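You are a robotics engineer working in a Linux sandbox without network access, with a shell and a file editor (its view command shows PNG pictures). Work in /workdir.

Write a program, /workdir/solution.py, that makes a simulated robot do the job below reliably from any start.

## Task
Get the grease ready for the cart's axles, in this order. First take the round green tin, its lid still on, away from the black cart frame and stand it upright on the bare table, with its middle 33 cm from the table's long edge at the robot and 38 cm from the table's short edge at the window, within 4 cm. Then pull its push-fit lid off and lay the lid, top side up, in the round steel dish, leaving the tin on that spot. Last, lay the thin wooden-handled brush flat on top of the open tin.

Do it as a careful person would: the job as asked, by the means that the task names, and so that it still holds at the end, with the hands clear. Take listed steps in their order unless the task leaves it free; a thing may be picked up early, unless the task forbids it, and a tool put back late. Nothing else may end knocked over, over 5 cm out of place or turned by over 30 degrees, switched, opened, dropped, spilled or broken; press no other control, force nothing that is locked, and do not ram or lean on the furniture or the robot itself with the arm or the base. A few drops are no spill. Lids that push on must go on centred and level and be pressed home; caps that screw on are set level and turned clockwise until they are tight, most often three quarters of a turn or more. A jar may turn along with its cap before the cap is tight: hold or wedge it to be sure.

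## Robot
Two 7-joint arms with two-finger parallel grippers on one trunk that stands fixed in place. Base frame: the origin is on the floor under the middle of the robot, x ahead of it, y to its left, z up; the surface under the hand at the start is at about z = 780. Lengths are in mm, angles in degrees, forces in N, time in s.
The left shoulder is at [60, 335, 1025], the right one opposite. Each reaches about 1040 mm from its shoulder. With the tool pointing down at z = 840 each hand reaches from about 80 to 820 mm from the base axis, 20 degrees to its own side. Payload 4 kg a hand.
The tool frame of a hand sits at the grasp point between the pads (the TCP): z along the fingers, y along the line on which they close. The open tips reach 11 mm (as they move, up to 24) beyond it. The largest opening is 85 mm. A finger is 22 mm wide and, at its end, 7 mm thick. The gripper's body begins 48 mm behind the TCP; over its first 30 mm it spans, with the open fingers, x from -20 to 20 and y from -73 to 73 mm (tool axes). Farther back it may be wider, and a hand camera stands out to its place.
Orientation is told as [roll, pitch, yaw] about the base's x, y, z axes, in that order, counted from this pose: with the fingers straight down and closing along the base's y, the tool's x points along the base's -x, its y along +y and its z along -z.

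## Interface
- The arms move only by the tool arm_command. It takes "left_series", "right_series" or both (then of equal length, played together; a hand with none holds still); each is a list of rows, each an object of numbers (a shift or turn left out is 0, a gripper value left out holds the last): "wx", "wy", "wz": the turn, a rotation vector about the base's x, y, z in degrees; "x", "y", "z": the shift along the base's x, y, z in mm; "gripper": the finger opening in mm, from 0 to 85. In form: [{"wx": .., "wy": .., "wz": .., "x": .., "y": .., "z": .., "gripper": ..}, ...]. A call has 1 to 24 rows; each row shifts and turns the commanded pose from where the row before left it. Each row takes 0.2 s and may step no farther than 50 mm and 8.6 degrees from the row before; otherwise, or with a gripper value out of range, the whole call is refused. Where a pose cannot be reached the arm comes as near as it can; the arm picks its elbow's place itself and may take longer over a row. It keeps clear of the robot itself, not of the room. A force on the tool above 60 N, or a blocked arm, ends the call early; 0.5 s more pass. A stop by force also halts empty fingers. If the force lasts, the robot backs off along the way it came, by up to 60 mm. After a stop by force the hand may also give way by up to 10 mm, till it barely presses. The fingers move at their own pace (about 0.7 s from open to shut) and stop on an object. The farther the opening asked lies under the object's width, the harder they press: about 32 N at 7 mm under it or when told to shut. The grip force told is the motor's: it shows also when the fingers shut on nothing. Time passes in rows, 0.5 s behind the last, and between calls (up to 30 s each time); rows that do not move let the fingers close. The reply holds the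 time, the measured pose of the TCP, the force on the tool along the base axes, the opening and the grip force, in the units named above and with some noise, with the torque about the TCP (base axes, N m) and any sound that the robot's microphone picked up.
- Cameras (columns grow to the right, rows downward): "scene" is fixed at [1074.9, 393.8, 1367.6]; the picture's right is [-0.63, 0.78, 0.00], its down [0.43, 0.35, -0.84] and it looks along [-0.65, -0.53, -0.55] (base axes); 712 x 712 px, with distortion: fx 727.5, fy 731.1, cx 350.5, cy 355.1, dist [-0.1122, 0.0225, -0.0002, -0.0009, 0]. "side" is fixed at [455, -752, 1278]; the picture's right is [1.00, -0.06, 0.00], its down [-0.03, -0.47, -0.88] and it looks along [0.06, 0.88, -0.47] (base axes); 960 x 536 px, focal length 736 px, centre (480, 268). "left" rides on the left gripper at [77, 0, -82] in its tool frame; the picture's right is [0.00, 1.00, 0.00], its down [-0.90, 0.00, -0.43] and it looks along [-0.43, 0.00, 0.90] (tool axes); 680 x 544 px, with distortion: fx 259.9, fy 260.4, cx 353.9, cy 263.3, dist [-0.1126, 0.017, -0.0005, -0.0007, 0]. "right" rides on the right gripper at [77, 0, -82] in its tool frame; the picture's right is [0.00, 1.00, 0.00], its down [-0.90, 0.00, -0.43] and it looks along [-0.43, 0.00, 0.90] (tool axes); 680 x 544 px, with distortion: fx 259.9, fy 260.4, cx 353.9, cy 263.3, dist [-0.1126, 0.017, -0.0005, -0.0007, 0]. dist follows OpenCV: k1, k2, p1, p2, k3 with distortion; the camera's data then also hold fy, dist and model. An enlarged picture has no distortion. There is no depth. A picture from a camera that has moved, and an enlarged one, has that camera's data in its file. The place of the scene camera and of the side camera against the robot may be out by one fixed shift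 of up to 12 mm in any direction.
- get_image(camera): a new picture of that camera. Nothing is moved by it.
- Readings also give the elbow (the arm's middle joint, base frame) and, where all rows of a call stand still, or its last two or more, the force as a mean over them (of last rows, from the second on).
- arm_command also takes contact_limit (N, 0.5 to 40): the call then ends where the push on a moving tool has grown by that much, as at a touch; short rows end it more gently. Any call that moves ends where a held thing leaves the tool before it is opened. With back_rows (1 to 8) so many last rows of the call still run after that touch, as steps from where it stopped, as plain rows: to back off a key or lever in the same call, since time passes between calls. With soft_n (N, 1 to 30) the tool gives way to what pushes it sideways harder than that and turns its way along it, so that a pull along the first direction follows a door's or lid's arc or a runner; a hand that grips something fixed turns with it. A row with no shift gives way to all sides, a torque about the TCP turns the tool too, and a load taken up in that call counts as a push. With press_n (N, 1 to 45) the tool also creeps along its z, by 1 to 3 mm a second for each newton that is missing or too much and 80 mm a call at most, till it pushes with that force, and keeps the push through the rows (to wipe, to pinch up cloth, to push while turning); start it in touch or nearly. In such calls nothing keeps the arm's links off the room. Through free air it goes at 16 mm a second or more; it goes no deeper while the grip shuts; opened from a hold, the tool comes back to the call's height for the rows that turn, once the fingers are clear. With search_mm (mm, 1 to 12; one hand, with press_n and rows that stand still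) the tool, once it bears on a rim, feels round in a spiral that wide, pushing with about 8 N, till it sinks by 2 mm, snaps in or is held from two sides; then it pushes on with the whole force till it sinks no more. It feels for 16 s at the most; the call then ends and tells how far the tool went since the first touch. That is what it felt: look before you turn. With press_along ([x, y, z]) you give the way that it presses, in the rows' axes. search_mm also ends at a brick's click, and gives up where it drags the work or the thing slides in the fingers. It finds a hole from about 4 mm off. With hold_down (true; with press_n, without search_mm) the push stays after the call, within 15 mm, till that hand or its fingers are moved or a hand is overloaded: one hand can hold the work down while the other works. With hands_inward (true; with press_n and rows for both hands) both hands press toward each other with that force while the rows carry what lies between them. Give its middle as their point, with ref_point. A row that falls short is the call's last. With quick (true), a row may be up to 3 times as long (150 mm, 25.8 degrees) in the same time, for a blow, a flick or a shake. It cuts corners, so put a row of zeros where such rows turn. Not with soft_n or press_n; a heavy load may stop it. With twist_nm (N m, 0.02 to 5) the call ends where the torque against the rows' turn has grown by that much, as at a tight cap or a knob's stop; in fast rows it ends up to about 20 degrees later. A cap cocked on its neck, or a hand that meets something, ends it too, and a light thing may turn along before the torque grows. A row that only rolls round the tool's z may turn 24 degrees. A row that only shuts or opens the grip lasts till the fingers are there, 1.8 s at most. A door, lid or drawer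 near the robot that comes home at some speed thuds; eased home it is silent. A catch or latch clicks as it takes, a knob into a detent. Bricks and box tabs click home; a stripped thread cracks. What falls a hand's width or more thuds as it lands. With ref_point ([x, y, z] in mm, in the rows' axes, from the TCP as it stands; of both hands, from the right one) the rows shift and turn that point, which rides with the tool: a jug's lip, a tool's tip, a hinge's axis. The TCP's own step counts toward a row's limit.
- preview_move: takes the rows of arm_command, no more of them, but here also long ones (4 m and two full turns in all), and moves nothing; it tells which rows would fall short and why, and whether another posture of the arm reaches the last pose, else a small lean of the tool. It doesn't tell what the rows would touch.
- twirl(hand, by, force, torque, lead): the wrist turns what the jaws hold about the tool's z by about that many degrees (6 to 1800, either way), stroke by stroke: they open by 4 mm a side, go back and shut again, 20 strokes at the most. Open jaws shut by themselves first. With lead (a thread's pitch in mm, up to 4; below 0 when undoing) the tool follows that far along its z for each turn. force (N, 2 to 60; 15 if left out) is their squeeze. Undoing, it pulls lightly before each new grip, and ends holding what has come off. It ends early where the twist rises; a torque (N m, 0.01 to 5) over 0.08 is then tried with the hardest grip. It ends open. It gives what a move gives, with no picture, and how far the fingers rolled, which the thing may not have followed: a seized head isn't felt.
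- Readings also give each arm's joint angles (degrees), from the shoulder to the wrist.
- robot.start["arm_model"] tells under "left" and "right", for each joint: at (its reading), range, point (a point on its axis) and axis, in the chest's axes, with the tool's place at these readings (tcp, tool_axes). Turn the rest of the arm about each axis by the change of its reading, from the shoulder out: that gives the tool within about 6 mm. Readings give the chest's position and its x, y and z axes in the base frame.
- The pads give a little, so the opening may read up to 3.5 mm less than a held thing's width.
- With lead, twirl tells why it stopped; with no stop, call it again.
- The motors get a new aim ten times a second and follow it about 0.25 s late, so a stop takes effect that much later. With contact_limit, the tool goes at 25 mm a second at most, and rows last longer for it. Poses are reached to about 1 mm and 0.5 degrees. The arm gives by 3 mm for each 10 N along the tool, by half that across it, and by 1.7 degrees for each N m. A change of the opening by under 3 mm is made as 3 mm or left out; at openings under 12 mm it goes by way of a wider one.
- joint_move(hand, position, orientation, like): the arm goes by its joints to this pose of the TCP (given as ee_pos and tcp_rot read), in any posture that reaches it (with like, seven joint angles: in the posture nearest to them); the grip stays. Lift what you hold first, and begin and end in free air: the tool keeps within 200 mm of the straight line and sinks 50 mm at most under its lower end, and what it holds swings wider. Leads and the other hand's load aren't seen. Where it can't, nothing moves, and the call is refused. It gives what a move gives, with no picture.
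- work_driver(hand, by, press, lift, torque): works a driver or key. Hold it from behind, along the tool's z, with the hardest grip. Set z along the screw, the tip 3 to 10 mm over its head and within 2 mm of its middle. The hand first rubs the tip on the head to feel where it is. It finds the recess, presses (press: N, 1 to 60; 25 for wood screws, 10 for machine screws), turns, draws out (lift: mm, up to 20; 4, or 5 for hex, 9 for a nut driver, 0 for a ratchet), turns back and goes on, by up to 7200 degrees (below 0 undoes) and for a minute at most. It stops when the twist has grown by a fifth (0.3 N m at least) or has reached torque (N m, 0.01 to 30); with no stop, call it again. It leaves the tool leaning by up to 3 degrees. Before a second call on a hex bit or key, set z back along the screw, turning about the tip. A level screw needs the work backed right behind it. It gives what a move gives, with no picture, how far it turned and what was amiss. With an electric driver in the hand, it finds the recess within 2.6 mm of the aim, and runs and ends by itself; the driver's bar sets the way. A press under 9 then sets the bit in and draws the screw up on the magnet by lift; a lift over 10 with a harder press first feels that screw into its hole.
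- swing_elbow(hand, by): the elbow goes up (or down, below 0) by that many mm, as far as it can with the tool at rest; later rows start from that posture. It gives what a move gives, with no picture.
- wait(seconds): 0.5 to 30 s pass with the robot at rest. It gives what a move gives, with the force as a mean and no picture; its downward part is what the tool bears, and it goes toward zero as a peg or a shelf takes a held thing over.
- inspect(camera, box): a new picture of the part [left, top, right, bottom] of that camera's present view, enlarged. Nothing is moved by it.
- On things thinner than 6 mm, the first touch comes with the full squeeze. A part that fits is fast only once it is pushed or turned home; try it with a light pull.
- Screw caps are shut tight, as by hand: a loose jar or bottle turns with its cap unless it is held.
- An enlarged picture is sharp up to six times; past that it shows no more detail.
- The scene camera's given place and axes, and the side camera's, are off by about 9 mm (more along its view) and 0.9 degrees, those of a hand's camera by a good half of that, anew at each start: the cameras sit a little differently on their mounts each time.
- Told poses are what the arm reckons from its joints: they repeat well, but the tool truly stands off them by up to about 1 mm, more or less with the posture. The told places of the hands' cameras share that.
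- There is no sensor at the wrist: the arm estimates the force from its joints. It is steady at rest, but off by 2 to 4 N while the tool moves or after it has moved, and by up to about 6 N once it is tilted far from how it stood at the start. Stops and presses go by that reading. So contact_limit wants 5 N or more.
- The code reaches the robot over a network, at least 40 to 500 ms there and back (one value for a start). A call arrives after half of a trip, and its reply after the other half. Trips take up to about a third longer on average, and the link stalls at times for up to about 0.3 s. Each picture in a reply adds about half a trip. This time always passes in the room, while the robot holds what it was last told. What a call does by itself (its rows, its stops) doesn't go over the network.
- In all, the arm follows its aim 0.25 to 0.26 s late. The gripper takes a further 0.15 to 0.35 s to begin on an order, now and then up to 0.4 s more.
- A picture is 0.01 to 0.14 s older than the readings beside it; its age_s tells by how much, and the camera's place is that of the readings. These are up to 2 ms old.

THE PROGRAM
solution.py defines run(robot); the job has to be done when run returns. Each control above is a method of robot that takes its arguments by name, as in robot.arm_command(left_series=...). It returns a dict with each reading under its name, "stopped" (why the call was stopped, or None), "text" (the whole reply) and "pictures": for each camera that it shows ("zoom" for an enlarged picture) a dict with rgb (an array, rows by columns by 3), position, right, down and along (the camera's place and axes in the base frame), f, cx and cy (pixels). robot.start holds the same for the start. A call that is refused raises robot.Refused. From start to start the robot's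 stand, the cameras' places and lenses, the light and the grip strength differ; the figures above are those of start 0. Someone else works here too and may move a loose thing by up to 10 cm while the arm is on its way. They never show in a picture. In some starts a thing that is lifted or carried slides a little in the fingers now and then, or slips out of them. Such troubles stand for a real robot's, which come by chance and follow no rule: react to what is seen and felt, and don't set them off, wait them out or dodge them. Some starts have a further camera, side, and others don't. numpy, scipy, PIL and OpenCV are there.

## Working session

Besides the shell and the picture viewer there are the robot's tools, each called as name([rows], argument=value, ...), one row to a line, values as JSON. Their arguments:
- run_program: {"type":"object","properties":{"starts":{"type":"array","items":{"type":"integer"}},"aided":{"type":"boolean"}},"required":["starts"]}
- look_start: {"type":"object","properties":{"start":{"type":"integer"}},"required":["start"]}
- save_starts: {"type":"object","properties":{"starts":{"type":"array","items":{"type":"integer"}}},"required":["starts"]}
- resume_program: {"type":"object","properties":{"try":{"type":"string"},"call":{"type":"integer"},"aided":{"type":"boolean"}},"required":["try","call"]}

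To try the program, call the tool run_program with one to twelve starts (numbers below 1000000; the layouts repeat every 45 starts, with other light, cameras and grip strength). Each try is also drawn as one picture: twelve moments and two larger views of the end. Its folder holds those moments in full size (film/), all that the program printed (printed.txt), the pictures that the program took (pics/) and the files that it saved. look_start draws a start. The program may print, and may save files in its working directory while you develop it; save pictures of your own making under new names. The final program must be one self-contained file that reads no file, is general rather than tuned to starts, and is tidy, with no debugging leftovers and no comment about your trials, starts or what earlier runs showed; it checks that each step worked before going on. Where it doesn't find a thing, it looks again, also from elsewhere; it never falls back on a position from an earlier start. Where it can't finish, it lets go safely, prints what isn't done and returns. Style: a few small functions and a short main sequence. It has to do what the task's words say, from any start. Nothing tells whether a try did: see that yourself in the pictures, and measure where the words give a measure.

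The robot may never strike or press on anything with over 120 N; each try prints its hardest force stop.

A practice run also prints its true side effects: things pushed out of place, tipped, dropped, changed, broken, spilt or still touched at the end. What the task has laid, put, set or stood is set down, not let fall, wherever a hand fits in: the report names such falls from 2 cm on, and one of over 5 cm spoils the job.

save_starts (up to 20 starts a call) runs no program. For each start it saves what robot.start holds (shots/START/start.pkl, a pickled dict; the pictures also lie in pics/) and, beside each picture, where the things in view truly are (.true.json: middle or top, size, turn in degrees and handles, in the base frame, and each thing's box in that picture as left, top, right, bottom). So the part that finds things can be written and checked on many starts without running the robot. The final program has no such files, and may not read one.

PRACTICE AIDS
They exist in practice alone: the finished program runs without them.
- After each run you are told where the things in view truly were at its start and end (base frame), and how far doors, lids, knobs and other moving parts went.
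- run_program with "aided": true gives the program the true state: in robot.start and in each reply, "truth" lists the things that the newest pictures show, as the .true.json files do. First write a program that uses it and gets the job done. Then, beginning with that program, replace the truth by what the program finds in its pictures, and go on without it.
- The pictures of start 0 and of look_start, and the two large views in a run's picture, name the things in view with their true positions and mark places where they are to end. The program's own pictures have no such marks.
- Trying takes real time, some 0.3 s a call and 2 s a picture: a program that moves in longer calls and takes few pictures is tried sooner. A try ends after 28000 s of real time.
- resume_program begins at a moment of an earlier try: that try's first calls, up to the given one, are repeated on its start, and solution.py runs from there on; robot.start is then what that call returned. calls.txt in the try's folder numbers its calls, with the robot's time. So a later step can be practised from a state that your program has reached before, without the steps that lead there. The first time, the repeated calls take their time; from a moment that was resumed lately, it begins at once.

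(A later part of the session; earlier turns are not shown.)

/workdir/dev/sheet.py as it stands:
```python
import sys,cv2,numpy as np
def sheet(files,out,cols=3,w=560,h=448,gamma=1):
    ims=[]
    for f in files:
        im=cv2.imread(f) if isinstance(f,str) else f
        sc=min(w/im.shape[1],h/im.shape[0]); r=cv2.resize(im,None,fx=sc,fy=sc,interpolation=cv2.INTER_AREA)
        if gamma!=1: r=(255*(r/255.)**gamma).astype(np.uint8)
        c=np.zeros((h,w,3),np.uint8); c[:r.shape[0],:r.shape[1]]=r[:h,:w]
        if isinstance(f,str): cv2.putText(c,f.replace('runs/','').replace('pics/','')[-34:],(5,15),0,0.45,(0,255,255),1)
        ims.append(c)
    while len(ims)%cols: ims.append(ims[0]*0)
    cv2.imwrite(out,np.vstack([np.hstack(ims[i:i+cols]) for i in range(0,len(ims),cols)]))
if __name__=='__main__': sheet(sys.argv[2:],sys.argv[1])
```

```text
left t 19.7 [770.3, -20.1, 911.8] [ 0.3 -0.1 -0.2] [-0.2, 44.9, 109.8] F [-0.3, -0.6, -0.4] w 85.2 0.1 J [9, 59, -10, 53, -39, 49, 79]  
   T grease brush [770.0, -20.0, 792.0] 90.0 0 [788.0, 795.0]
left t 23.1 [599.3, 220.1, 1020.5] [-0.7  0.1  0.5] [0.2, 15.0, -164.9] F [0.0, -0.7, -1.7] w 85.2 0.0 J [44, 29, 47, 82, -18, 63, -13]  
left t 25.5 [600.1, 300.1, 1020.2] [0.1 0.1 0.2] [-0.2, -15.0, -110.0] F [-0.6, -0.9, -1.8] w 85.2 0.0 J [17, 43, 48, 60, -41, 99, -47]

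start 3: the program ran to its end; ended at 26 s after 24 calls; force stops 0; side effects: none; picture: runs/008_start3/film.png
truly, at the start (base frame, mm): grease tin middle [573.0, -239.0, 844.0], turned 90.0 degrees; assembly table right end top [710.0, 190.0, 780.0], turned 90.0 degrees; grease brush middle [820.0, -69.0, 792.0], turned 90.0 degrees; grease tin lid middle [573.0, -239.0, 859.0], turned 90.0 degrees; lock nut middle [613.0, -168.0, 849.0], turned 90.0 degrees; steel parts dish middle [490.0, -80.0, 809.0], turned 90.0 degrees; wheel fitting sheet middle [515.0, 185.0, 780.0], its own corners [[633.0, 51.0, 780.0], [613.0, 334.0, 780.0], [397.0, 319.0, 780.0], [417.0, 36.0, 780.0]], 100% lying open; lock nut middle [433.0, -492.0, 849.0], turned 90.0 degrees; instruction leaflet middle [666.0, -418.0, 797.0], its own corners [[731.0, -584.0, 790.0], [807.0, -311.0, 788.0], [601.0, -252.0, 806.0], [525.0, -526.0, 801.0]], 100% lying open; rear axle assembly middle [718.0, -421.0, 798.0], turned 80.0 degrees
truly, at the end (base frame, mm): grease tin middle [573.0, -239.0, 844.0], turned 90.0 degrees; assembly table right end top [710.0, 190.0, 780.0], turned 90.0 degrees; grease brush middle [820.0, -69.0, 792.0], turned 90.0 degrees; grease tin lid middle [573.0, -239.0, 859.0], turned 90.0 degrees; lock nut middle [613.0, -168.0, 849.0], turned 90.0 degrees; wheel fitting sheet middle [515.0, 185.0, 780.0], its own corners [[633.0, 51.0, 780.0], [613.0, 334.0, 780.0], [397.0, 319.0, 780.0], [417.0, 36.0, 780.0]], 100% lying open; instruction leaflet middle [666.0, -418.0, 797.0], its own corners [[731.0, -584.0, 790.0], [807.0, -311.0, 788.0], [601.0, -252.0, 806.0], [525.0, -526.0, 801.0]], 100% lying open; lock nut middle [433.0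, -492.0, 849.0], turned 90.0 degrees; rear axle assembly middle [718.0, -421.0, 798.0], turned 80.0 degrees; tow handle middle [862.0, 450.0, 793.0], turned 90.0 degrees; steel parts dish middle [490.0, -80.0, 809.0], turned 90.0 degrees; rubber mallet middle [1000.0, 295.0, 809.0], turned -177.0 degrees; cart chassis middle [823.0, -499.0, 857.0], turned 90.0 degrees; left rear strut middle [924.0, 169.0, 785.0], turned 123.0 degrees; flattened carton middle [768.0, -615.0, 784.0], turned 90.0 degrees
right t 1.8 [480.1, -260.1, 1060.2] [ 0.1 -0.1  0.2] [0.0, 20.3, -40.2] F [0.8, -0.1, -0.9] w 85.1 0.0 J [-27, 35, -51, 71, 9, 96, 119]  
right t 3.9 [559.9, -219.7, 1019.9] [-0.1  0.3 -0.1] [0.0, -5.0, -85.2] F [-0.2, -0.1, -0.4] w 85.1 0.0 J [-2, 33, -32, 71, 22, 82, 66]  
right t 6.8 [639.2, -158.6, 1001.1] [-0.8  1.4  1.1] [0.1, 40.1, -150.0] F [-1.9, -1.3, 1.2] w 85.1 0.0 J [-8, 24, -25, 102, -7, 17, 24]  
right t 8.7 [572.8, -239.6, 950.1] [-0.2 -0.6  1.1] [-0.1, 35.4, -110.3] F [-0.8, -0.4, 0.0] w 85.1 0.0 J [-43, 41, -54, 96, -1, 43, 71]  
   T grease tin [573.0, -239.0, 844.0] 90.0 0 [826.0, 862.0]
   T grease tin lid [573.0, -239.0, 859.0] 90.0 0 [854.0, 863.0]
right t 10.1 [559.1, -330.8, 1041.6] [-0.9 -0.8  1.6] [0.2, 35.1, -110.0] F [-1.8, -1.7, -1.1] w 85.1 0.1 J [-55, 37, -60, 85, -3, 64, 76]  
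left t 12.0 [470.2, 380.9, 1079.6] [ 0.2  0.9 -0.4] [-0.1, 10.0, 34.8] F [-0.7, -0.1, -0.9] w 85.1 0.0 J [-35, 26, -40, 74, 10, 94, 142]  
left t 13.8 [540.6, 399.4, 1060.4] [ 0.6 -0.6  0.4] [0.2, 10.0, 79.9] F [-0.8, 0.7, 0.7] w 85.1 0.0 J [-30, 30, -29, 68, 4, 88, 104]  
left t 16.1 [520.0, 119.8, 1020.3] [ 0.  -0.2  0.3] [0.2, 34.8, 105.2] F [-0.4, 1.1, -0.3] w 85.1 0.1 J [-20, 23, -36, 98, -24, 49, 77]  
left t 18.1 [720.5, 119.2, 1000.5] [ 0.5 -0.8  0.5] [0.0, 44.8, 139.7] F [-1.2, -0.2, 0.0] w 85.1 0.0 J [-5, 35, -22, 87, -26, 23, 53]  
left t 20.2 [820.5, -69.0, 913.0] [0.5 0.  1. ] [0.0, 44.7, 110.1] F [0.1, 1.7, 0.4] w 85.1 0.1 J [12, 73, -23, 22, -16, 60, 61]  
   T grease brush [820.0, -69.0, 792.0] 90.0 0 [788.0, 795.0]
left t 23.8 [600.4, 219.9, 1021.0] [ 0.4 -0.1  1. ] [0.2, 15.2, -165.0] F [-0.8, -1.2, -0.5] w 85.1 0.1 J [33, 26, 27, 82, -6, 61, -22]  
left t 26.2 [600.8, 299.0, 1020.4] [ 0.8 -1.   0.4] [-0.3, -15.1, -110.1] F [0.5, 0.8, 0.7] w 85.1 0.0 J [10, 40, 31, 60, -31, 94, -53]

start 4: the program ran to its end; ended at 30 s after 24 calls; force stops 0; side effects: none; picture: runs/008_start4/film.png
truly, at the start (base frame, mm): grease tin middle [522.0, -240.0, 844.0], turned 90.0 degrees; assembly table right end top [660.0, 190.0, 780.0], turned 90.0 degrees; grease brush middle [770.0, -70.0, 792.0], turned 90.0 degrees; grease tin lid middle [522.0, -240.0, 859.0], turned 90.0 degrees; wheel fitting sheet middle [465.0, 185.0, 780.0], its own corners [[583.0, 51.0, 780.0], [563.0, 334.0, 780.0], [347.0, 319.0, 780.0], [367.0, 36.0, 780.0]], 100% lying open; lock nut middle [562.0, -168.0, 849.0], turned 90.0 degrees; steel parts dish middle [440.0, -80.0, 809.0], turned 90.0 degrees; lock nut middle [383.0, -492.0, 849.0],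 turned 90.0 degrees; instruction leaflet middle [616.0, -418.0, 797.0], its own corners [[680.0, -584.0, 790.0], [757.0, -311.0, 788.0], [551.0, -253.0, 806.0], [474.0, -526.0, 801.0]], 100% lying open
truly, at the end (base frame, mm): grease tin middle [522.0, -240.0, 844.0], turned 90.0 degrees; assembly table right end top [660.0, 190.0, 780.0], turned 90.0 degrees; grease brush middle [770.0, -70.0, 792.0], turned 90.0 degrees; grease tin lid middle [522.0, -240.0, 859.0], turned 90.0 degrees; lock nut middle [562.0, -168.0, 849.0], turned 90.0 degrees; instruction leaflet middle [616.0, -418.0, 797.0], its own corners [[680.0, -584.0, 790.0], [757.0, -311.0, 788.0], [551.0, -253.0, 806.0], [474.0, -526.0, 801.0]], 100% lying open; rear axle assembly middle [668.0, -422.0, 798.0], turned 80.0 degrees; tow handle middle [813.0, 450.0, 793.0], turned 90.0 degrees; wheel fitting sheet middle [465.0, 185.0, 780.0], its own corners [[583.0, 51.0, 780.0], [563.0, 334.0, 780.0], [347.0, 319.0, 780.0], [367.0, 36.0, 780.0]], 100% lying open; lock nut middle [383.0, -492.0, 849.0], turned 90.0 degrees; rubber mallet middle [950.0, 295.0, 809.0], turned -177.0 degrees; steel parts dish middle [440.0, -80.0, 809.0], turned 90.0 degrees; cart chassis middle [773.0, -499.0, 857.0], turned 90.0 degrees; left rear strut middle [874.0, 169.0, 785.0], turned 123.0 degrees; flattened carton middle [718.0, -615.0, 784.0], turned 90.0 degrees; right rear strut middle [895.0, 83.0, 785.0], turned -122.0 degrees
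right t 1.8 [480.1, -260.6, 1059.7] [ 0.1 -0.6 -0.3] [-0.1, 20.2, -40.4] F [-0.1, 1.7, -1.2] w 85.2 0.0 J [-26, 35, -49, 71, 8, 96, 120]  
right t 4.0 [560.1, -220.5, 1021.0] [ 0.1 -0.5  1. ] [0.0, -5.0, -85.3] F [-1.2, 1.9, 0.0] w 85.2 0.1 J [-2, 33, -31, 71, 21, 82, 66]  
right t 7.0 [641.1, -160.2, 1000.6] [ 1.1 -0.2  0.6] [-0.3, 40.0, -150.2] F [1.2, 1.2, -2.3] w 85.2 0.0 J [-8, 24, -25, 102, -8, 18, 26]  
right t 9.0 [522.2, -240.0, 949.8] [0.2 0.  0.8] [0.3, 35.1, -110.1] F [0.9, 1.4, -2.4] w 85.2 0.1 J [-49, 37, -57, 106, -4, 39, 74]  
   T grease tin [522.0, -240.0, 844.0] 90.0 0 [826.0, 862.0]
   T grease tin lid [522.0, -240.0, 859.0] 90.0 0 [854.0, 863.0]
right t 10.7 [559.9, -330.0, 1041.0] [-0.1  0.   1. ] [0.0, 35.0, -110.2] F [0.9, 1.9, -2.6] w 85.2 0.1 J [-54, 36, -58, 85, -4, 64, 76]  
left t 13.2 [470.3, 379.0, 1080.0] [ 0.3 -1.   0. ] [0.1, 10.0, 34.8] F [1.4, -0.6, 0.7] w 85.2 0.0 J [-20, 22, -15, 75, 1, 93, 151]  
left t 15.2 [540.7, 399.3, 1060.0] [ 0.7 -0.7  0. ] [0.1, 10.2, 80.1] F [2.7, -0.7, -2.1] w 85.2 0.1 J [-18, 28, -6, 69, -6, 88, 113]  
left t 18.4 [521.0, 119.8, 1020.5] [ 1.  -0.2  0.5] [-0.1, 34.9, 105.0] F [1.9, -0.6, -0.6] w 85.2 0.0 J [-4, 20, -13, 98, -35, 53, 87]  
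left t 21.1 [720.8, 119.5, 1001.8] [ 0.8 -0.5  1.8] [0.1, 44.9, 140.0] F [-0.8, -0.2, -1.6] w 85.2 0.1 J [3, 33, -7, 87, -44, 27, 66]  
left t 23.0 [769.9, -71.3, 913.5] [-0.1 -1.3  1.5] [-0.4, 44.9, 109.5] F [0.3, 0.9, -0.1] w 85.2 0.0 J [14, 61, -10, 48, -36, 48, 73]  
   T grease brush [770.0, -70.0, 792.0] 90.0 0 [788.0, 795.0]
left t 27.4 [599.6, 219.5, 1020.1] [-0.4 -0.5  0.1] [-0.1, 15.1, -165.1] F [0.5, -1.5, -0.2] w 85.2 0.1 J [44, 29, 46, 82, -17, 63, -14]  
left t 30.0 [599.9, 298.7, 1020.1] [-0.1 -1.3  0.1] [0.2, -15.1, -110.1] F [0.6, -1.0, -1.6] w 85.2 0.1 J [17, 42, 47, 61, -41, 98, -47]

start 7: the program ran to its end; ended at 32 s after 24 calls; force stops 0; side effects: none; picture: runs/008_start7/film.png
truly, at the start (base frame, mm): grease tin middle [522.0, -190.0, 844.0], turned 90.0 degrees; assembly table right end top [660.0, 240.0, 780.0], turned 90.0 degrees; grease brush middle [770.0, -20.0, 792.0], turned 90.0 degrees; grease tin lid middle [522.0, -190.0, 859.0], turned 90.0 degrees; lock nut middle [562.0, -118.0, 849.0], turned 90.0 degrees; wheel fitting sheet middle [465.0, 235.0, 780.0], its own corners [[583.0, 101.0, 780.0], [563.0, 384.0, 780.0], [347.0, 369.0, 780.0], [367.0, 86.0, 780.0]], 100% lying open; steel parts dish middle [440.0, -30.0, 809.0], turned 90.0 degrees; lock nut middle [383.0, -442.0, 849.0], turned 90.0 degrees; instruction leaflet middle [616.0, -368.0, 797.0], its own corners [[680.0, -534.0, 790.0], [757.0, -261.0, 788.0], [551.0, -203.0, 806.0], [474.0, -476.0, 801.0]], 100% lying open; rear axle assembly middle [668.0, -372.0, 798.0], turned 80.0 degrees
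truly, at the end (base frame, mm): grease tin middle [522.0, -190.0, 844.0], turned 90.0 degrees; assembly table right end top [660.0, 240.0, 780.0], turned 90.0 degrees; grease brush middle [770.0, -20.0, 792.0], turned 90.0 degrees; grease tin lid middle [522.0, -190.0, 859.0], turned 90.0 degrees; instruction leaflet middle [616.0, -368.0, 797.0], its own corners [[680.0, -534.0, 790.0], [757.0, -261.0, 788.0], [551.0, -203.0, 806.0], [474.0, -476.0, 801.0]], 100% lying open; rear axle assembly middle [668.0, -372.0, 798.0], turned 80.0 degrees; lock nut middle [383.0, -442.0, 849.0], turned 90.0 degrees; wheel fitting sheet middle [465.0, 235.0, 780.0], its own corners [[583.0, 101.0, 780.0], [563.0, 384.0, 780.0], [347.0, 369.0, 780.0], [367.0, 86.0, 780.0]], 100% lying open; lock nut middle [562.0, -118.0, 849.0], turned 90.0 degrees; tow handle middle [813.0, 500.0, 793.0], turned 90.0 degrees; rubber mallet middle [950.0, 345.0, 809.0], turned -177.0 degrees; cart chassis middle [773.0, -449.0, 857.0], turned 90.0 degrees; left rear strut middle [874.0, 219.0, 785.0], turned 123.0 degrees; flattened carton middle [718.0, -565.0, 784.0], turned 90.0 degrees; steel parts dish middle [440.0, -30.0, 809.0], turned 90.0 degrees; right rear strut middle [895.0, 133.0, 785.0], turned -122.0 degrees
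right t 1.9 [479.6, -260.3, 1060.4] [-0.4 -0.3  0.4] [-0.2, 20.1, -40.0] F [-0.5, 0.4, 0.4] w 85.3 0.0 J [-28, 36, -54, 71, 11, 96, 118]  
right t 4.1 [560.1, -219.9, 1020.6] [0.1 0.1 0.6] [0.1, -4.9, -85.1] F [-1.3, 0.3, 1.3] w 85.3 0.1 J [-4, 34, -34, 71, 23, 83, 65]  
right t 7.1 [640.4, -160.2, 1000.6] [ 0.4 -0.2  0.6] [0.0, 39.9, -150.3] F [-0.6, -0.9, -0.4] w 85.3 0.1 J [-9, 24, -26, 102, -4, 18, 22]  
right t 9.2 [521.2, -189.6, 950.1] [-0.8  0.4  1.1] [0.4, 35.1, -109.9] F [0.4, -0.8, -1.6] w 85.3 0.0 J [-43, 37, -59, 107, 0, 35, 65]  
   T grease tin [522.0, -190.0, 844.0] 90.0 0 [826.0, 862.0]
   T grease tin lid [522.0, -190.0, 859.0] 90.0 0 [854.0, 863.0]
right t 11.2 [560.0, -330.4, 1040.3] [ 0.  -0.4  0.3] [0.2, 35.1, -110.1] F [-0.6, -0.7, -1.2] w 85.3 0.0 J [-57, 38, -63, 85, 0, 63, 73]  
left t 13.8 [470.0, 378.7, 1079.9] [ 0.  -1.3 -0.1] [0.0, 10.1, 34.8] F [0.0, -0.9, 0.5] w 85.3 0.1 J [-24, 22, -21, 75, 2, 93, 149]  
left t 16.6 [540.5, 399.5, 1060.3] [ 0.5 -0.5  0.3] [0.3, 10.1, 79.8] F [-0.7, -0.8, -0.1] w 85.3 0.0 J [-21, 28, -12, 68, -4, 88, 111]  
left t 19.9 [520.8, 119.5, 1019.8] [ 0.8 -0.5 -0.2] [0.0, 35.1, 105.0] F [-0.7, -1.2, 0.2] w 85.3 0.1 J [-10, 21, -20, 98, -32, 52, 85]  
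left t 21.9 [720.5, 120.1, 999.2] [ 0.5  0.1 -0.8] [0.1, 45.0, 139.8] F [-0.4, -2.8, -1.3] w 85.3 0.1 J [1, 34, -11, 88, -40, 25, 64]  
left t 24.5 [770.4, -19.7, 912.3] [0.4 0.3 0.3] [-0.3, 44.8, 109.8] F [-0.1, -2.0, -0.3] w 85.3 0.0 J [6, 60, -17, 52, -31, 47, 75]  
   T grease brush [770.0, -20.0, 792.0] 90.0 0 [788.0, 795.0]
left t 29.0 [600.0, 220.2, 1019.5] [ 0.   0.2 -0.5] [0.0, 15.2, -165.1] F [0.4, -0.7, 0.1] w 85.3 0.0 J [41, 28, 41, 82, -14, 62, -16]  
left t 31.7 [600.1, 299.9, 1019.6] [ 0.1 -0.1 -0.4] [0.1, -15.0, -110.2] F [-0.9, -1.2, 0.0] w 85.3 0.0 J [14, 41, 42, 61, -38, 97, -49]

start 8: the program ran to its end; ended at 32 s after 24 calls; force stops 0; side effects: none; picture: runs/008_start8/film.png
truly, at the start (base frame, mm): grease tin middle [573.0, -239.0, 844.0], turned 90.0 degrees; assembly table right end top [710.0, 190.0, 780.0], turned 90.0 degrees; grease brush middle [820.0, -69.0, 792.0], turned 90.0 degrees; grease tin lid middle [573.0, -239.0, 859.0], turned 90.0 degrees; lock nut middle [613.0, -168.0, 849.0], turned 90.0 degrees; steel parts dish middle [490.0, -80.0, 809.0], turned 90.0 degrees; lock nut middle [433.0, -492.0, 849.0], turned 90.0 degrees; wheel fitting sheet middle [515.0, 185.0, 780.0], its own corners [[633.0, 51.0, 780.0], [613.0, 334.0, 780.0], [397.0, 319.0, 780.0], [417.0, 36.0, 780.0]], 100% lying open
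truly, at the end (base frame, mm): grease tin middle [573.0, -239.0, 844.0], turned 90.0 degrees; assembly table right end top [710.0, 190.0, 780.0], turned 90.0 degrees; grease brush middle [820.0, -69.0, 792.0], turned 90.0 degrees; grease tin lid middle [573.0, -239.0, 859.0], turned 90.0 degrees; lock nut middle [613.0, -168.0, 849.0], turned 90.0 degrees; wheel fitting sheet middle [515.0, 185.0, 780.0], its own corners [[633.0, 51.0, 780.0], [613.0, 334.0, 780.0], [397.0, 319.0, 780.0], [417.0, 36.0, 780.0]], 100% lying open; instruction leaflet middle [666.0, -418.0, 797.0], its own corners [[731.0, -584.0, 790.0], [807.0, -311.0, 788.0], [601.0, -252.0, 806.0], [525.0, -526.0, 801.0]], 100% lying open; lock nut middle [433.0, -492.0, 849.0], turned 90.0 degrees; rear axle assembly middle [718.0, -421.0, 798.0], turned 80.0 degrees; tow handle middle [862.0, 450.0, 793.0], turned 90.0 degrees; steel parts dish middle [490.0, -80.0, 809.0], turned 90.0 degrees; rubber mallet middle [1000.0, 295.0, 809.0], turned -177.0 degrees; cart chassis middle [823.0, -499.0, 857.0], turned 90.0 degrees; left rear strut middle [924.0, 169.0, 785.0], turned 123.0 degrees; flattened carton middle [768.0, -615.0, 784.0], turned 90.0 degrees
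right t 1.9 [480.5, -260.5, 1060.3] [ 0.5 -0.5  0.3] [-0.4, 20.1, -40.1] F [-0.4, 0.0, -0.6] w 85.2 0.1 J [-32, 42, -69, 70, 20, 99, 109]  
right t 4.4 [560.2, -220.4, 1020.5] [ 0.2 -0.4  0.5] [0.0, -5.1, -85.2] F [0.9, -0.4, -0.2] w 85.2 0.0 J [-9, 37, -47, 71, 31, 86, 59]  
right t 7.8 [640.3, -161.0, 1000.6] [ 0.3 -1.   0.6] [-0.2, 40.2, -150.0] F [0.3, -1.4, 0.0] w 85.2 0.0 J [-17, 26, -37, 102, 11, 18, 9]  
right t 10.1 [573.3, -239.5, 949.5] [ 0.3 -0.5  0.5] [0.0, 35.3, -110.0] F [1.2, 0.2, 0.4] w 85.2 0.0 J [-48, 48, -67, 96, 16, 45, 56]  
   T grease tin [573.0, -239.0, 844.0] 90.0 0 [826.0, 862.0]
   T grease tin lid [573.0, -239.0, 859.0] 90.0 0 [854.0, 863.0]
right t 12.2 [560.3, -330.6, 1040.4] [ 0.3 -0.6  0.4] [0.0, 35.2, -110.2] F [-1.6, -0.4, -0.1] w 85.2 0.0 J [-60, 45, -76, 85, 13, 64, 62]  
left t 14.5 [470.0, 380.9, 1079.5] [ 0.   0.9 -0.5] [-0.2, 10.2, 34.8] F [-1.3, -0.9, -0.9] w 85.2 0.0 J [-11, 21, -1, 75, -4, 93, 156]  
left t 16.9 [540.5, 399.8, 1059.6] [ 0.5 -0.2 -0.4] [0.1, 10.1, 79.9] F [-2.2, 0.4, -0.4] w 85.2 0.1 J [-9, 27, 9, 69, -13, 89, 118]  
left t 19.6 [519.9, 119.6, 1020.4] [-0.1 -0.4  0.4] [0.2, 34.8, 105.1] F [0.2, 2.8, -1.4] w 85.2 0.0 J [6, 19, 1, 99, -41, 56, 91]  
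left t 22.2 [720.2, 120.4, 999.9] [ 0.2  0.4 -0.1] [-0.1, 45.0, 139.8] F [0.1, 1.1, 0.7] w 85.2 0.1 J [11, 32, 6, 88, -56, 31, 75]  
left t 24.8 [820.2, -69.1, 912.1] [ 0.2 -0.1  0.1] [-0.1, 44.8, 109.8] F [0.5, 0.8, -0.1] w 85.2 0.1 J [16, 72, 4, 23, -44, 63, 67]  
   T grease brush [820.0, -69.0, 792.0] 90.0 0 [788.0, 795.0]
left t 29.0 [600.2, 219.9, 1020.0] [ 0.2 -0.1  0. ] [0.2, 15.0, -164.9] F [0.4, 0.0, 0.1] w 85.2 0.1 J [48, 31, 53, 82, -23, 64, -9]  
left t 31.9 [600.2, 299.2, 1019.4] [ 0.2 -0.8 -0.6] [-0.2, -14.9, -109.9] F [0.7, -0.2, -0.7] w 85.2 0.1 J [19, 44, 53, 61, -44, 100, -45]

start 10: the program ran to its end; ended at 27 s after 24 calls; force stops 0; side effects: none; picture: runs/008_start10/film.png
truly, at the start (base frame, mm): grease tin middle [523.0, -289.0, 844.0], turned 90.0 degrees; assembly table right end top [660.0, 140.0, 780.0], turned 90.0 degrees; grease brush middle [770.0, -119.0, 792.0], turned 90.0 degrees; grease tin lid middle [523.0, -289.0, 859.0], turned 90.0 degrees; wheel fitting sheet middle [465.0, 135.0, 780.0], its own corners [[583.0, 1.0, 780.0], [563.0, 284.0, 780.0], [347.0, 269.0, 780.0], [367.0, -14.0, 780.0]], 100% lying open; lock nut middle [563.0, -218.0, 849.0], turned 90.0 degrees; steel parts dish middle [440.0, -130.0, 809.0], turned 90.0 degrees; lock nut middle [383.0, -542.0, 849.0], turned 90.0 degrees; instruction leaflet middle [616.0, -468.0, 797.0], its own corners [[681.0, -634.0, 790.0], [757.0, -361.0, 788.0], [551.0, -302.0, 806.0], [475.0, -576.0, 801.0]], 100% lying open; rear axle assembly middle [668.0, -471.0, 798.0], turned 80.0 degrees
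truly, at the end (base frame, mm): grease tin middle [523.0, -289.0, 844.0], turned 90.0 degrees; assembly table right end top [660.0, 140.0, 780.0], turned 90.0 degrees; grease brush middle [770.0, -119.0, 792.0], turned 90.0 degrees; grease tin lid middle [523.0, -289.0, 859.0], turned 90.0 degrees; lock nut middle [563.0, -218.0, 849.0], turned 90.0 degrees; tow handle middle [812.0, 400.0, 793.0], turned 90.0 degrees; instruction leaflet middle [616.0, -468.0, 797.0], its own corners [[681.0, -634.0, 790.0], [757.0, -361.0, 788.0], [551.0, -302.0, 806.0], [475.0, -576.0, 801.0]], 100% lying open; rear axle assembly middle [668.0, -471.0, 798.0], turned 80.0 degrees; wheel fitting sheet middle [465.0, 135.0, 780.0], its own corners [[583.0, 1.0, 780.0], [563.0, 284.0, 780.0], [347.0, 269.0, 780.0], [367.0, -14.0, 780.0]], 100% lying open; steel parts dish middle [440.0, -130.0, 809.0], turned 90.0 degrees; rubber mallet middle [950.0, 245.0, 809.0], turned -177.0 degrees; left rear strut middle [874.0, 119.0, 785.0], turned 123.0 degrees; cart chassis middle [773.0, -549.0, 857.0], turned 90.0 degrees
right t 1.8 [479.9, -260.1, 1060.1] [-0.1 -0.1  0.1] [-0.1, 20.0, -40.1] F [0.3, 1.2, 0.0] w 85.3 0.1 J [-32, 41, -67, 70, 19, 98, 110]  
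right t 3.9 [559.7, -220.2, 1019.7] [-0.3 -0.2 -0.3] [-0.2, -5.1, -85.0] F [0.3, 2.3, -0.4] w 85.3 0.0 J [-8, 37, -45, 70, 30, 85, 60]  
right t 6.9 [640.0, -159.9, 1000.2] [0.  0.1 0.2] [0.1, 39.9, -150.0] F [1.9, -0.9, 1.3] w 85.3 0.0 J [-15, 26, -34, 102, 9, 18, 10]  
right t 8.8 [523.6, -288.7, 950.0] [0.6 0.3 1. ] [0.4, 35.1, -109.7] F [1.4, 1.1, 0.1] w 85.3 0.0 J [-60, 47, -72, 103, 15, 45, 62]  
   T grease tin [523.0, -289.0, 844.0] 90.0 0 [826.0, 862.0]
   T grease tin lid [523.0, -289.0, 859.0] 90.0 0 [854.0, 863.0]
right t 10.3 [560.0, -329.8, 1040.6] [0.  0.2 0.6] [0.1, 35.0, -109.8] F [1.5, 0.4, 2.1] w 85.3 0.0 J [-59, 45, -74, 85, 12, 64, 64]  
left t 12.4 [469.7, 380.1, 1080.0] [-0.3  0.1  0. ] [-0.2, 10.4, 34.9] F [-0.7, 1.7, -1.7] w 85.3 0.1 J [-17, 21, -10, 75, -1, 93, 152]  
left t 14.3 [540.9, 399.3, 1060.2] [ 0.9 -0.7  0.2] [0.0, 10.0, 80.0] F [-0.7, 0.9, -1.2] w 85.3 0.0 J [-14, 27, 0, 69, -9, 88, 115]  
left t 16.7 [519.6, 119.0, 1020.2] [-0.4 -1.   0.2] [0.1, 34.9, 105.1] F [-2.2, 1.2, -1.7] w 85.3 0.0 J [-1, 20, -9, 99, -37, 54, 88]  
left t 18.6 [720.1, 119.2, 1000.6] [ 0.1 -0.8  0.6] [0.1, 45.0, 139.9] F [-3.2, 1.3, -2.6] w 85.3 0.0 J [6, 33, -3, 88, -49, 28, 70]  
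left t 20.7 [770.3, -119.5, 913.0] [ 0.3 -0.5  1. ] [-0.2, 45.1, 109.6] F [-1.3, 0.7, -3.3] w 85.3 0.2 J [20, 64, -5, 41, -39, 50, 69]  
   T grease brush [770.0, -119.0, 792.0] 90.0 0 [788.0, 795.0]
left t 24.1 [599.1, 219.7, 1020.7] [-0.9 -0.3  0.7] [0.3, 14.9, -164.9] F [-2.7, 1.7, -2.9] w 85.3 0.0 J [45, 30, 49, 82, -20, 63, -12]  
left t 26.5 [599.3, 300.1, 1020.2] [-0.7  0.1  0.2] [0.1, -15.2, -110.3] F [-0.2, -0.6, -0.5] w 85.3 0.1 J [17, 43, 50, 61, -42, 99, -46]

start 12: the program ran to its end; ended at 28 s after 24 calls; force stops 0; side effects: none; picture: runs/008_start12/film.png
truly, at the start (base frame, mm): grease tin middle [522.0, -190.0, 844.0], turned 90.0 degrees; assembly table right end top [660.0, 240.0, 780.0], turned 90.0 degrees; grease brush middle [770.0, -20.0, 792.0], turned 90.0 degrees; wheel fitting sheet middle [465.0, 235.0, 780.0], its own corners [[583.0, 101.0, 780.0], [563.0, 384.0, 780.0], [347.0, 369.0, 780.0], [367.0, 86.0, 780.0]], 100% lying open; grease tin lid middle [522.0, -190.0, 859.0], turned 90.0 degrees; lock nut middle [562.0, -118.0, 849.0], turned 90.0 degrees; steel parts dish middle [440.0, -30.0, 809.0], turned 90.0 degrees; lock nut middle [383.0, -442.0, 849.0], turned 90.0 degrees; instruction leaflet middle [616.0, -368.0, 797.0], its own corners [[680.0, -534.0, 790.0], [757.0, -261.0, 788.0], [551.0, -203.0, 806.0], [474.0, -476.0, 801.0]], 100% lying open; tow handle middle [813.0, 500.0, 793.0], turned 90.0 degrees; rear axle assembly middle [668.0, -372.0, 798.0], turned 80.0 degrees; rubber mallet middle [950.0, 345.0, 809.0], turned -177.0 degrees
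truly, at the end (base frame, mm): grease tin middle [522.0, -190.0, 844.0], turned 90.0 degrees; assembly table right end top [660.0, 240.0, 780.0], turned 90.0 degrees; grease brush middle [770.0, -20.0, 792.0], turned 90.0 degrees; grease tin lid middle [522.0, -190.0, 859.0], turned 90.0 degrees; instruction leaflet middle [616.0, -368.0, 797.0], its own corners [[680.0, -534.0, 790.0], [757.0, -261.0, 788.0], [551.0, -203.0, 806.0], [474.0, -476.0, 801.0]], 100% lying open; rear axle assembly middle [668.0, -372.0, 798.0], turned 80.0 degrees; wheel fitting sheet middle [465.0, 235.0, 780.0], its own corners [[583.0, 101.0, 780.0], [563.0, 384.0, 780.0], [347.0, 369.0, 780.0], [367.0, 86.0, 780.0]], 100% lying open; lock nut middle [383.0, -442.0, 849.0], turned 90.0 degrees; lock nut middle [562.0, -118.0, 849.0], turned 90.0 degrees; tow handle middle [813.0, 500.0, 793.0], turned 90.0 degrees; rubber mallet middle [950.0, 345.0, 809.0], turned -177.0 degrees; cart chassis middle [773.0, -449.0, 857.0], turned 90.0 degrees; left rear strut middle [874.0, 219.0, 785.0], turned 123.0 degrees; flattened carton middle [718.0, -565.0, 784.0], turned 90.0 degrees; steel parts dish middle [440.0, -30.0, 809.0], turned 90.0 degrees; right rear strut middle [895.0, 133.0, 785.0], turned -122.0 degrees
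right t 1.8 [480.3, -259.6, 1060.3] [0.3 0.4 0.3] [0.1, 19.9, -39.9] F [0.8, -0.5, 1.6] w 85.1 0.0 J [-16, 30, -28, 71, -2, 95, 130]  
right t 4.1 [559.8, -220.1, 1019.9] [-0.2 -0.1 -0.1] [0.0, -5.1, -85.1] F [-0.7, -0.7, 0.3] w 85.1 0.1 J [7, 30, -14, 72, 12, 80, 73]  
right t 7.0 [640.1, -159.5, 1000.2] [0.1 0.5 0.2] [0.0, 40.1, -150.2] F [-1.0, -0.7, -2.2] w 85.1 0.0 J [0, 22, -13, 103, -24, 19, 39]  
right t 8.9 [521.6, -189.9, 949.4] [-0.4  0.1  0.4] [-0.1, 35.3, -110.1] F [1.0, -0.3, -1.3] w 85.1 0.0 J [-31, 29, -38, 107, -26, 38, 88]  
   T grease tin [522.0, -190.0, 844.0] 90.0 0 [826.0, 862.0]
   T grease tin lid [522.0, -190.0, 859.0] 90.0 0 [854.0, 863.0]
right t 11.3 [560.4, -328.6, 1040.2] [0.4 1.4 0.2] [-0.2, 35.2, -110.2] F [-0.4, 0.1, -1.4] w 85.1 0.0 J [-43, 29, -34, 85, -21, 67, 90]  
left t 13.1 [469.4, 380.4, 1080.0] [-0.6  0.4  0. ] [-0.1, 10.1, 35.0] F [-0.3, -0.7, -0.9] w 85.1 0.0 J [-31, 24, -33, 75, 7, 93, 144]  
left t 15.2 [539.3, 400.2, 1060.0] [-0.7  0.2  0. ] [0.0, 9.8, 79.9] F [-1.9, -0.1, 0.4] w 85.1 0.0 J [-27, 29, -22, 69, 1, 87, 107]  
left t 17.4 [519.0, 119.8, 1020.0] [-1.  -0.2  0. ] [0.2, 34.8, 105.0] F [-1.1, 0.6, -0.8] w 85.1 0.0 J [-16, 22, -30, 98, -27, 50, 80]  
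left t 19.4 [719.4, 119.0, 999.9] [-0.6 -1.  -0.1] [0.2, 45.0, 139.9] F [-1.8, -1.6, -0.9] w 85.1 0.0 J [-4, 34, -19, 88, -31, 23, 57]  
left t 21.1 [769.1, -20.7, 913.1] [-0.9 -0.7  1.1] [-0.1, 45.0, 109.7] F [0.1, -1.8, 0.4] w 85.1 0.1 J [4, 61, -23, 52, -24, 46, 72]  
   T grease brush [770.0, -20.0, 792.0] 90.0 0 [788.0, 795.0]
left t 25.2 [599.7, 219.8, 1019.9] [-0.3 -0.2 -0.1] [0.2, 15.1, -165.0] F [-1.5, 0.6, 1.2] w 85.1 0.2 J [36, 26, 32, 82, -9, 61, -20]  
left t 27.9 [599.7, 300.4, 1019.6] [-0.3  0.4 -0.4] [0.0, -15.2, -110.1] F [1.0, -1.8, 0.5] w 85.1 0.1 J [12, 40, 36, 60, -34, 95, -51]

start 14: the program ran to its end; ended at 32 s after 24 calls; force stops 0; side effects: none; picture: runs/008_start14/film.png
truly, at the start (base frame, mm): grease tin middle [523.0, -239.0, 844.0], turned 90.0 degrees; assembly table right end top [660.0, 190.0, 780.0], turned 90.0 degrees; grease brush middle [770.0, -69.0, 792.0], turned 90.0 degrees; grease tin lid middle [523.0, -239.0, 859.0], turned 90.0 degrees; lock nut middle [563.0, -168.0, 849.0], turned 90.0 degrees; wheel fitting sheet middle [465.0, 185.0, 780.0], its own corners [[583.0, 51.0, 780.0], [563.0, 334.0, 780.0], [347.0, 319.0, 780.0], [367.0, 36.0, 780.0]], 100% lying open; steel parts dish middle [440.0, -80.0, 809.0], turned 90.0 degrees; lock nut middle [383.0, -492.0, 849.0], turned 90.0 degrees; instruction leaflet middle [616.0, -418.0, 797.0], its own corners [[681.0, -584.0, 790.0], [757.0, -311.0, 788.0], [551.0, -252.0, 806.0], [475.0, -526.0, 801.0]], 100% lying open; rear axle assembly middle [668.0, -421.0, 798.0], turned 80.0 degrees; tow handle middle [812.0, 450.0, 793.0], turned 90.0 degrees; rubber mallet middle [950.0, 295.0, 809.0], turned -177.0 degrees
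truly, at the end (base frame, mm): grease tin middle [523.0, -239.0, 844.0], turned 90.0 degrees; assembly table right end top [660.0, 190.0, 780.0], turned 90.0 degrees; grease brush middle [770.0, -69.0, 792.0], turned 90.0 degrees; grease tin lid middle [523.0, -239.0, 859.0], turned 90.0 degrees; lock nut middle [563.0, -168.0, 849.0], turned 90.0 degrees; instruction leaflet middle [616.0, -418.0, 797.0], its own corners [[681.0, -584.0, 790.0], [757.0, -311.0, 788.0], [551.0, -252.0, 806.0], [475.0, -526.0, 801.0]], 100% lying open; rear axle assembly middle [668.0, -421.0, 798.0], turned 80.0 degrees; tow handle middle [812.0, 450.0, 793.0], turned 90.0 degrees; wheel fitting sheet middle [465.0, 185.0, 780.0], its own corners [[583.0, 51.0, 780.0], [563.0, 334.0, 780.0], [347.0, 319.0, 780.0], [367.0, 36.0, 780.0]], 100% lying open; lock nut middle [383.0, -492.0, 849.0], turned 90.0 degrees; rubber mallet middle [950.0, 295.0, 809.0], turned -177.0 degrees; steel parts dish middle [440.0, -80.0, 809.0], turned 90.0 degrees; cart chassis middle [773.0, -499.0, 857.0], turned 90.0 degrees; left rear strut middle [874.0, 169.0, 785.0], turned 123.0 degrees; flattened carton middle [718.0, -615.0, 784.0], turned 90.0 degrees; right rear strut middle [895.0, 84.0, 785.0], turned -122.0 degrees
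right t 1.9 [479.9, -260.5, 1059.9] [-0.1 -0.5 -0.1] [0.0, 20.1, -40.2] F [0.7, -1.3, 0.9] w 85.0 0.0 J [-29, 38, -58, 71, 13, 96, 115]  
right t 4.3 [559.7, -219.9, 1020.4] [-0.3  0.1  0.4] [-0.2, -4.9, -85.1] F [-1.7, -0.4, 0.4] w 85.0 0.1 J [-5, 35, -38, 71, 25, 84, 64]  
right t 7.6 [639.9, -159.7, 999.9] [-0.1  0.3 -0.1] [-0.1, 39.9, -150.3] F [0.9, -1.9, -2.5] w 85.0 0.0 J [-11, 25, -28, 102, -1, 18, 19]  
right t 9.8 [523.3, -239.6, 949.7] [ 0.3 -0.6  0.7] [0.3, 35.2, -110.1] F [2.0, -2.0, 0.0] w 85.0 0.0 J [-52, 40, -64, 106, 5, 39, 65]  
   T grease tin [523.0, -239.0, 844.0] 90.0 0 [826.0, 862.0]
   T grease tin lid [523.0, -239.0, 859.0] 90.0 0 [854.0, 863.0]
right t 11.6 [560.2, -330.4, 1040.7] [ 0.2 -0.4  0.7] [0.0, 35.1, -110.3] F [0.7, -2.3, -0.8] w 85.0 0.0 J [-58, 40, -67, 85, 4, 64, 70]  
left t 13.3 [469.8, 380.2, 1080.2] [-0.2  0.2  0.2] [-0.3, 9.9, 35.0] F [0.9, -1.2, -1.2] w 85.0 0.1 J [-35, 25, -40, 75, 10, 93, 142]  
left t 15.5 [539.7, 399.8, 1060.4] [-0.3 -0.2  0.4] [0.3, 10.0, 80.0] F [1.5, -0.7, -1.5] w 85.0 0.1 J [-30, 30, -29, 68, 4, 88, 104]  
left t 18.2 [520.3, 119.7, 1020.4] [ 0.3 -0.3  0.4] [0.1, 34.8, 105.1] F [1.2, -1.2, -1.2] w 85.0 0.1 J [-20, 23, -36, 98, -23, 49, 77]  
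left t 20.4 [719.9, 119.4, 1001.0] [-0.1 -0.6  1. ] [0.5, 44.8, 140.0] F [-0.2, -0.6, -2.6] w 85.0 0.1 J [-6, 35, -22, 87, -26, 23, 53]  
left t 23.4 [770.0, -69.2, 912.8] [ 0.  -0.2  0.8] [-0.1, 45.2, 109.7] F [1.2, 0.0, -0.6] w 85.0 0.0 J [8, 63, -27, 48, -17, 45, 65]  
   T grease brush [770.0, -69.0, 792.0] 90.0 0 [788.0, 795.0]
left t 28.0 [599.9, 218.9, 1020.5] [-0.1 -1.1  0.5] [0.2, 15.0, -165.2] F [1.4, -1.2, -3.6] w 85.0 0.0 J [34, 26, 28, 82, -7, 61, -22]  
left t 31.6 [599.8, 298.9, 1020.6] [-0.2 -1.1  0.6] [0.1, -15.0, -110.1] F [1.2, -1.3, -1.0] w 85.0 0.1 J [11, 40, 33, 60, -32, 94, -52]

start 15: the program ran to its end; ended at 36 s after 24 calls; force stops 0; side effects: none; picture: runs/008_start15/film.png
truly, at the start (base frame, mm): grease tin middle [523.0, -289.0, 844.0], turned 90.0 degrees; assembly table right end top [660.0, 140.0, 780.0], turned 90.0 degrees; grease brush middle [770.0, -119.0, 792.0], turned 90.0 degrees; grease tin lid middle [523.0, -289.0, 859.0], turned 90.0 degrees; wheel fitting sheet middle [465.0, 135.0, 780.0], its own corners [[583.0, 1.0, 780.0], [563.0, 284.0, 780.0], [347.0, 269.0, 780.0], [367.0, -14.0, 780.0]], 100% lying open; lock nut middle [563.0, -218.0, 849.0], turned 90.0 degrees; steel parts dish middle [440.0, -130.0, 809.0], turned 90.0 degrees; lock nut middle [383.0, -542.0, 849.0], turned 90.0 degrees; instruction leaflet middle [616.0, -468.0, 797.0], its own corners [[681.0, -634.0, 790.0], [757.0, -361.0, 788.0], [551.0, -302.0, 806.0], [475.0, -576.0, 801.0]], 100% lying open
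truly, at the end (base frame, mm): grease tin middle [523.0, -289.0, 844.0], turned 90.0 degrees; assembly table right end top [660.0, 140.0, 780.0], turned 90.0 degrees; grease brush middle [770.0, -119.0, 792.0], turned 90.0 degrees; grease tin lid middle [523.0, -289.0, 859.0], turned 90.0 degrees; lock nut middle [563.0, -218.0, 849.0], turned 90.0 degrees; tow handle middle [812.0, 400.0, 793.0], turned 90.0 degrees; instruction leaflet middle [616.0, -468.0, 797.0], its own corners [[681.0, -634.0, 790.0], [757.0, -361.0, 788.0], [551.0, -302.0, 806.0], [475.0, -576.0, 801.0]], 100% lying open; rear axle assembly middle [668.0, -471.0, 798.0], turned 80.0 degrees; wheel fitting sheet middle [465.0, 135.0, 780.0], its own corners [[583.0, 1.0, 780.0], [563.0, 284.0, 780.0], [347.0, 269.0, 780.0], [367.0, -14.0, 780.0]], 100% lying open; steel parts dish middle [440.0, -130.0, 809.0], turned 90.0 degrees; lock nut middle [383.0, -542.0, 849.0], turned 90.0 degrees; rubber mallet middle [950.0, 245.0, 809.0], turned -177.0 degrees; left rear strut middle [874.0, 119.0, 785.0], turned 123.0 degrees; cart chassis middle [773.0, -549.0, 857.0], turned 90.0 degrees
right t 1.9 [480.1, -260.3, 1059.7] [ 0.1 -0.3 -0.3] [-0.1, 20.1, -39.9] F [0.4, -0.6, 1.1] w 85.2 0.0 J [-22, 32, -39, 71, 3, 95, 125]  
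right t 4.5 [560.6, -220.1, 1020.5] [ 0.6 -0.1  0.5] [0.2, -5.1, -85.3] F [-0.4, 0.5, -0.2] w 85.2 0.1 J [3, 32, -22, 71, 17, 81, 70]  
right t 8.1 [640.3, -159.9, 1000.7] [0.3 0.1 0.7] [-0.1, 40.2, -150.1] F [-0.3, -1.2, 2.2] w 85.2 0.1 J [-4, 23, -19, 102, -16, 18, 33]  
right t 10.6 [523.4, -288.2, 950.4] [0.4 0.8 1.4] [0.2, 35.1, -109.8] F [1.2, 0.0, 0.9] w 85.2 0.1 J [-50, 34, -49, 103, -13, 45, 87]  
   T grease tin [523.0, -289.0, 844.0] 90.0 0 [826.0, 862.0]
   T grease tin lid [523.0, -289.0, 859.0] 90.0 0 [854.0, 863.0]
right t 12.5 [560.1, -330.1, 1040.6] [ 0.1 -0.1  0.6] [0.1, 34.9, -110.0] F [-0.1, 0.6, 1.2] w 85.2 0.0 J [-50, 33, -48, 85, -12, 65, 83]  
left t 15.6 [470.3, 378.6, 1080.5] [ 0.3 -1.4  0.5] [-0.1, 10.1, 34.7] F [2.6, -2.4, -1.0] w 85.2 0.0 J [-24, 22, -21, 75, 2, 93, 149]  
left t 18.8 [540.0, 398.6, 1061.0] [ 0.  -1.4  1. ] [0.2, 10.0, 79.9] F [1.6, -2.0, -1.4] w 85.2 0.0 J [-21, 28, -11, 68, -4, 88, 111]  
left t 21.8 [519.5, 119.3, 1020.3] [-0.5 -0.7  0.3] [0.2, 34.7, 105.1] F [3.9, -2.8, -1.3] w 85.2 0.1 J [-9, 21, -20, 98, -32, 52, 84]  
left t 24.2 [719.9, 119.3, 1000.4] [-0.1 -0.7  0.4] [0.0, 44.7, 139.6] F [1.9, -2.2, -1.6] w 85.2 0.1 J [1, 33, -11, 87, -40, 26, 63]  
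left t 27.6 [769.8, -118.9, 912.6] [-0.2  0.1  0.6] [0.0, 45.2, 109.7] F [3.2, -2.3, 0.7] w 85.2 0.0 J [17, 64, -11, 41, -32, 49, 66]  
   T grease brush [770.0, -119.0, 792.0] 90.0 0 [788.0, 795.0]
left t 32.7 [599.2, 219.7, 1020.6] [-0.8 -0.3  0.6] [0.1, 15.1, -164.9] F [2.2, -1.0, -0.4] w 85.2 0.0 J [42, 28, 42, 82, -15, 62, -16]  
left t 35.9 [600.2, 299.1, 1019.8] [ 0.2 -0.9 -0.2] [-0.2, -15.0, -110.0] F [2.9, -1.8, -1.0] w 85.2 0.1 J [15, 42, 44, 60, -39, 98, -48]

start 16: the program ran to its end; ended at 29 s after 24 calls; force stops 0; side effects: none; picture: runs/008_start16/film.png
truly, at the start (base frame, mm): grease tin middle [473.0, -240.0, 844.0], turned 90.0 degrees; assembly table right end top [610.0, 190.0, 780.0], turned 90.0 degrees; grease brush middle [720.0, -69.0, 792.0], turned 90.0 degrees; grease tin lid middle [473.0, -240.0, 859.0], turned 90.0 degrees; lock nut middle [513.0, -168.0, 849.0], turned 90.0 degrees; wheel fitting sheet middle [415.0, 185.0, 780.0], its own corners [[533.0, 51.0, 780.0], [513.0, 334.0, 780.0], [297.0, 319.0, 780.0], [317.0, 36.0, 780.0]], 100% lying open; steel parts dish middle [390.0, -80.0, 809.0], turned 90.0 degrees; lock nut middle [333.0, -492.0, 849.0], turned 90.0 degrees; instruction leaflet middle [566.0, -418.0, 797.0], its own corners [[631.0, -584.0, 790.0], [707.0, -311.0, 788.0], [501.0, -253.0, 806.0], [425.0, -526.0, 801.0]], 100% lying open; rear axle assembly middle [618.0, -421.0, 798.0], turned 80.0 degrees
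truly, at the end (base frame, mm): grease tin middle [473.0, -240.0, 844.0], turned 90.0 degrees; assembly table right end top [610.0, 190.0, 780.0], turned 90.0 degrees; grease brush middle [720.0, -69.0, 792.0], turned 90.0 degrees; grease tin lid middle [473.0, -240.0, 859.0], turned 90.0 degrees; lock nut middle [513.0, -168.0, 849.0], turned 90.0 degrees; instruction leaflet middle [566.0, -418.0, 797.0], its own corners [[631.0, -584.0, 790.0], [707.0, -311.0, 788.0], [501.0, -253.0, 806.0], [425.0, -526.0, 801.0]], 100% lying open; rear axle assembly middle [618.0, -421.0, 798.0], turned 80.0 degrees; tow handle middle [762.0, 450.0, 793.0], turned 90.0 degrees; rubber mallet middle [900.0, 295.0, 809.0], turned -177.0 degrees; wheel fitting sheet middle [415.0, 185.0, 780.0], its own corners [[533.0, 51.0, 780.0], [513.0, 334.0, 780.0], [297.0, 319.0, 780.0], [317.0, 36.0, 780.0]], 100% lying open; lock nut middle [333.0, -492.0, 849.0], turned 90.0 degrees; left rear strut middle [824.0, 169.0, 785.0], turned 123.0 degrees; cart chassis middle [723.0, -499.0, 857.0], turned 90.0 degrees; steel parts dish middle [390.0, -80.0, 809.0], turned 90.0 degrees; flattened carton middle [668.0, -615.0, 784.0], turned 90.0 degrees; right rear strut middle [845.0, 84.0, 785.0], turned -122.0 degrees
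right t 1.8 [480.1, -259.5, 1060.3] [0.1 0.5 0.3] [0.1, 20.1, -40.0] F [0.8, -0.1, 3.0] w 85.2 0.1 J [-29, 37, -57, 71, 12, 96, 116]  
right t 4.0 [559.9, -220.5, 1019.5] [-0.1 -0.5 -0.5] [0.0, -5.1, -85.2] F [-2.1, -2.8, 1.6] w 85.2 0.0 J [-5, 34, -37, 71, 24, 83, 64]  
right t 6.9 [640.3, -159.3, 1000.8] [0.3 0.7 0.8] [-0.1, 40.0, -150.2] F [-1.6, -0.9, 2.0] w 85.2 0.2 J [-11, 24, -28, 102, -2, 18, 20]  
right t 8.9 [473.0, -239.6, 949.0] [0.  0.4 0. ] [0.1, 35.1, -110.0] F [1.6, -0.4, 2.3] w 85.2 0.0 J [-58, 37, -69, 114, 3, 36, 67]  
   T grease tin [473.0, -240.0, 844.0] 90.0 0 [826.0, 862.0]
   T grease tin lid [473.0, -240.0, 859.0] 90.0 0 [854.0, 863.0]
right t 10.4 [560.8, -329.4, 1040.9] [0.8 0.6 0.9] [0.0, 35.1, -110.0] F [0.6, -0.3, 2.5] w 85.2 0.0 J [-57, 41, -67, 85, 4, 64, 70]  
left t 12.4 [469.8, 379.6, 1079.7] [-0.2 -0.4 -0.3] [-0.2, 9.9, 35.1] F [-1.1, -1.1, 0.8] w 85.2 0.0 J [-23, 22, -19, 75, 2, 92, 149]  
left t 14.5 [540.8, 399.5, 1060.6] [ 0.8 -0.5  0.6] [0.1, 10.0, 80.0] F [-1.8, -1.3, -0.9] w 85.2 0.2 J [-20, 28, -10, 68, -5, 88, 111]  
left t 17.6 [520.9, 119.9, 1019.7] [ 0.9 -0.1 -0.3] [0.3, 34.7, 105.2] F [-0.8, -0.1, -1.7] w 85.2 0.1 J [-7, 21, -16, 98, -34, 53, 86]  
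left t 20.2 [720.5, 119.9, 1000.2] [ 0.5 -0.1  0.2] [-0.1, 44.8, 139.8] F [-1.2, -0.4, -1.5] w 85.2 0.1 J [2, 33, -10, 88, -41, 26, 64]  
left t 22.5 [720.3, -69.7, 912.2] [ 0.3 -0.7  0.2] [-0.1, 44.9, 109.9] F [-0.2, -0.1, -2.9] w 85.2 0.1 J [11, 55, -16, 64, -35, 39, 76]  
   T grease brush [720.0, -69.0, 792.0] 90.0 0 [788.0, 795.0]
left t 26.7 [600.2, 218.9, 1019.4] [ 0.2 -1.1 -0.6] [-0.2, 15.1, -165.2] F [-0.2, -0.9, -1.4] w 85.2 0.1 J [43, 29, 43, 82, -16, 62, -15]  
left t 29.2 [600.8, 298.6, 1019.3] [ 0.8 -1.4 -0.7] [-0.2, -15.0, -109.9] F [-0.7, -1.6, -0.4] w 85.2 0.1 J [16, 42, 45, 60, -39, 98, -48]
```

```bash
cd /workdir; d=runs/008_start8/pics; python3 dev/sheet.py t1.png $(ls $d/0[0-9][1-9]*.png $d/0[12]0*.png | sort); python3 - <<'E'
import sys,glob; sys.path.insert(0,'dev')
from sheet import sheet
sheet(sorted(glob.glob('runs/008_start*/pics/*zoom.png')),'t2.png',cols=4,w=440,h=352)
E
```

```text
(no output)
```

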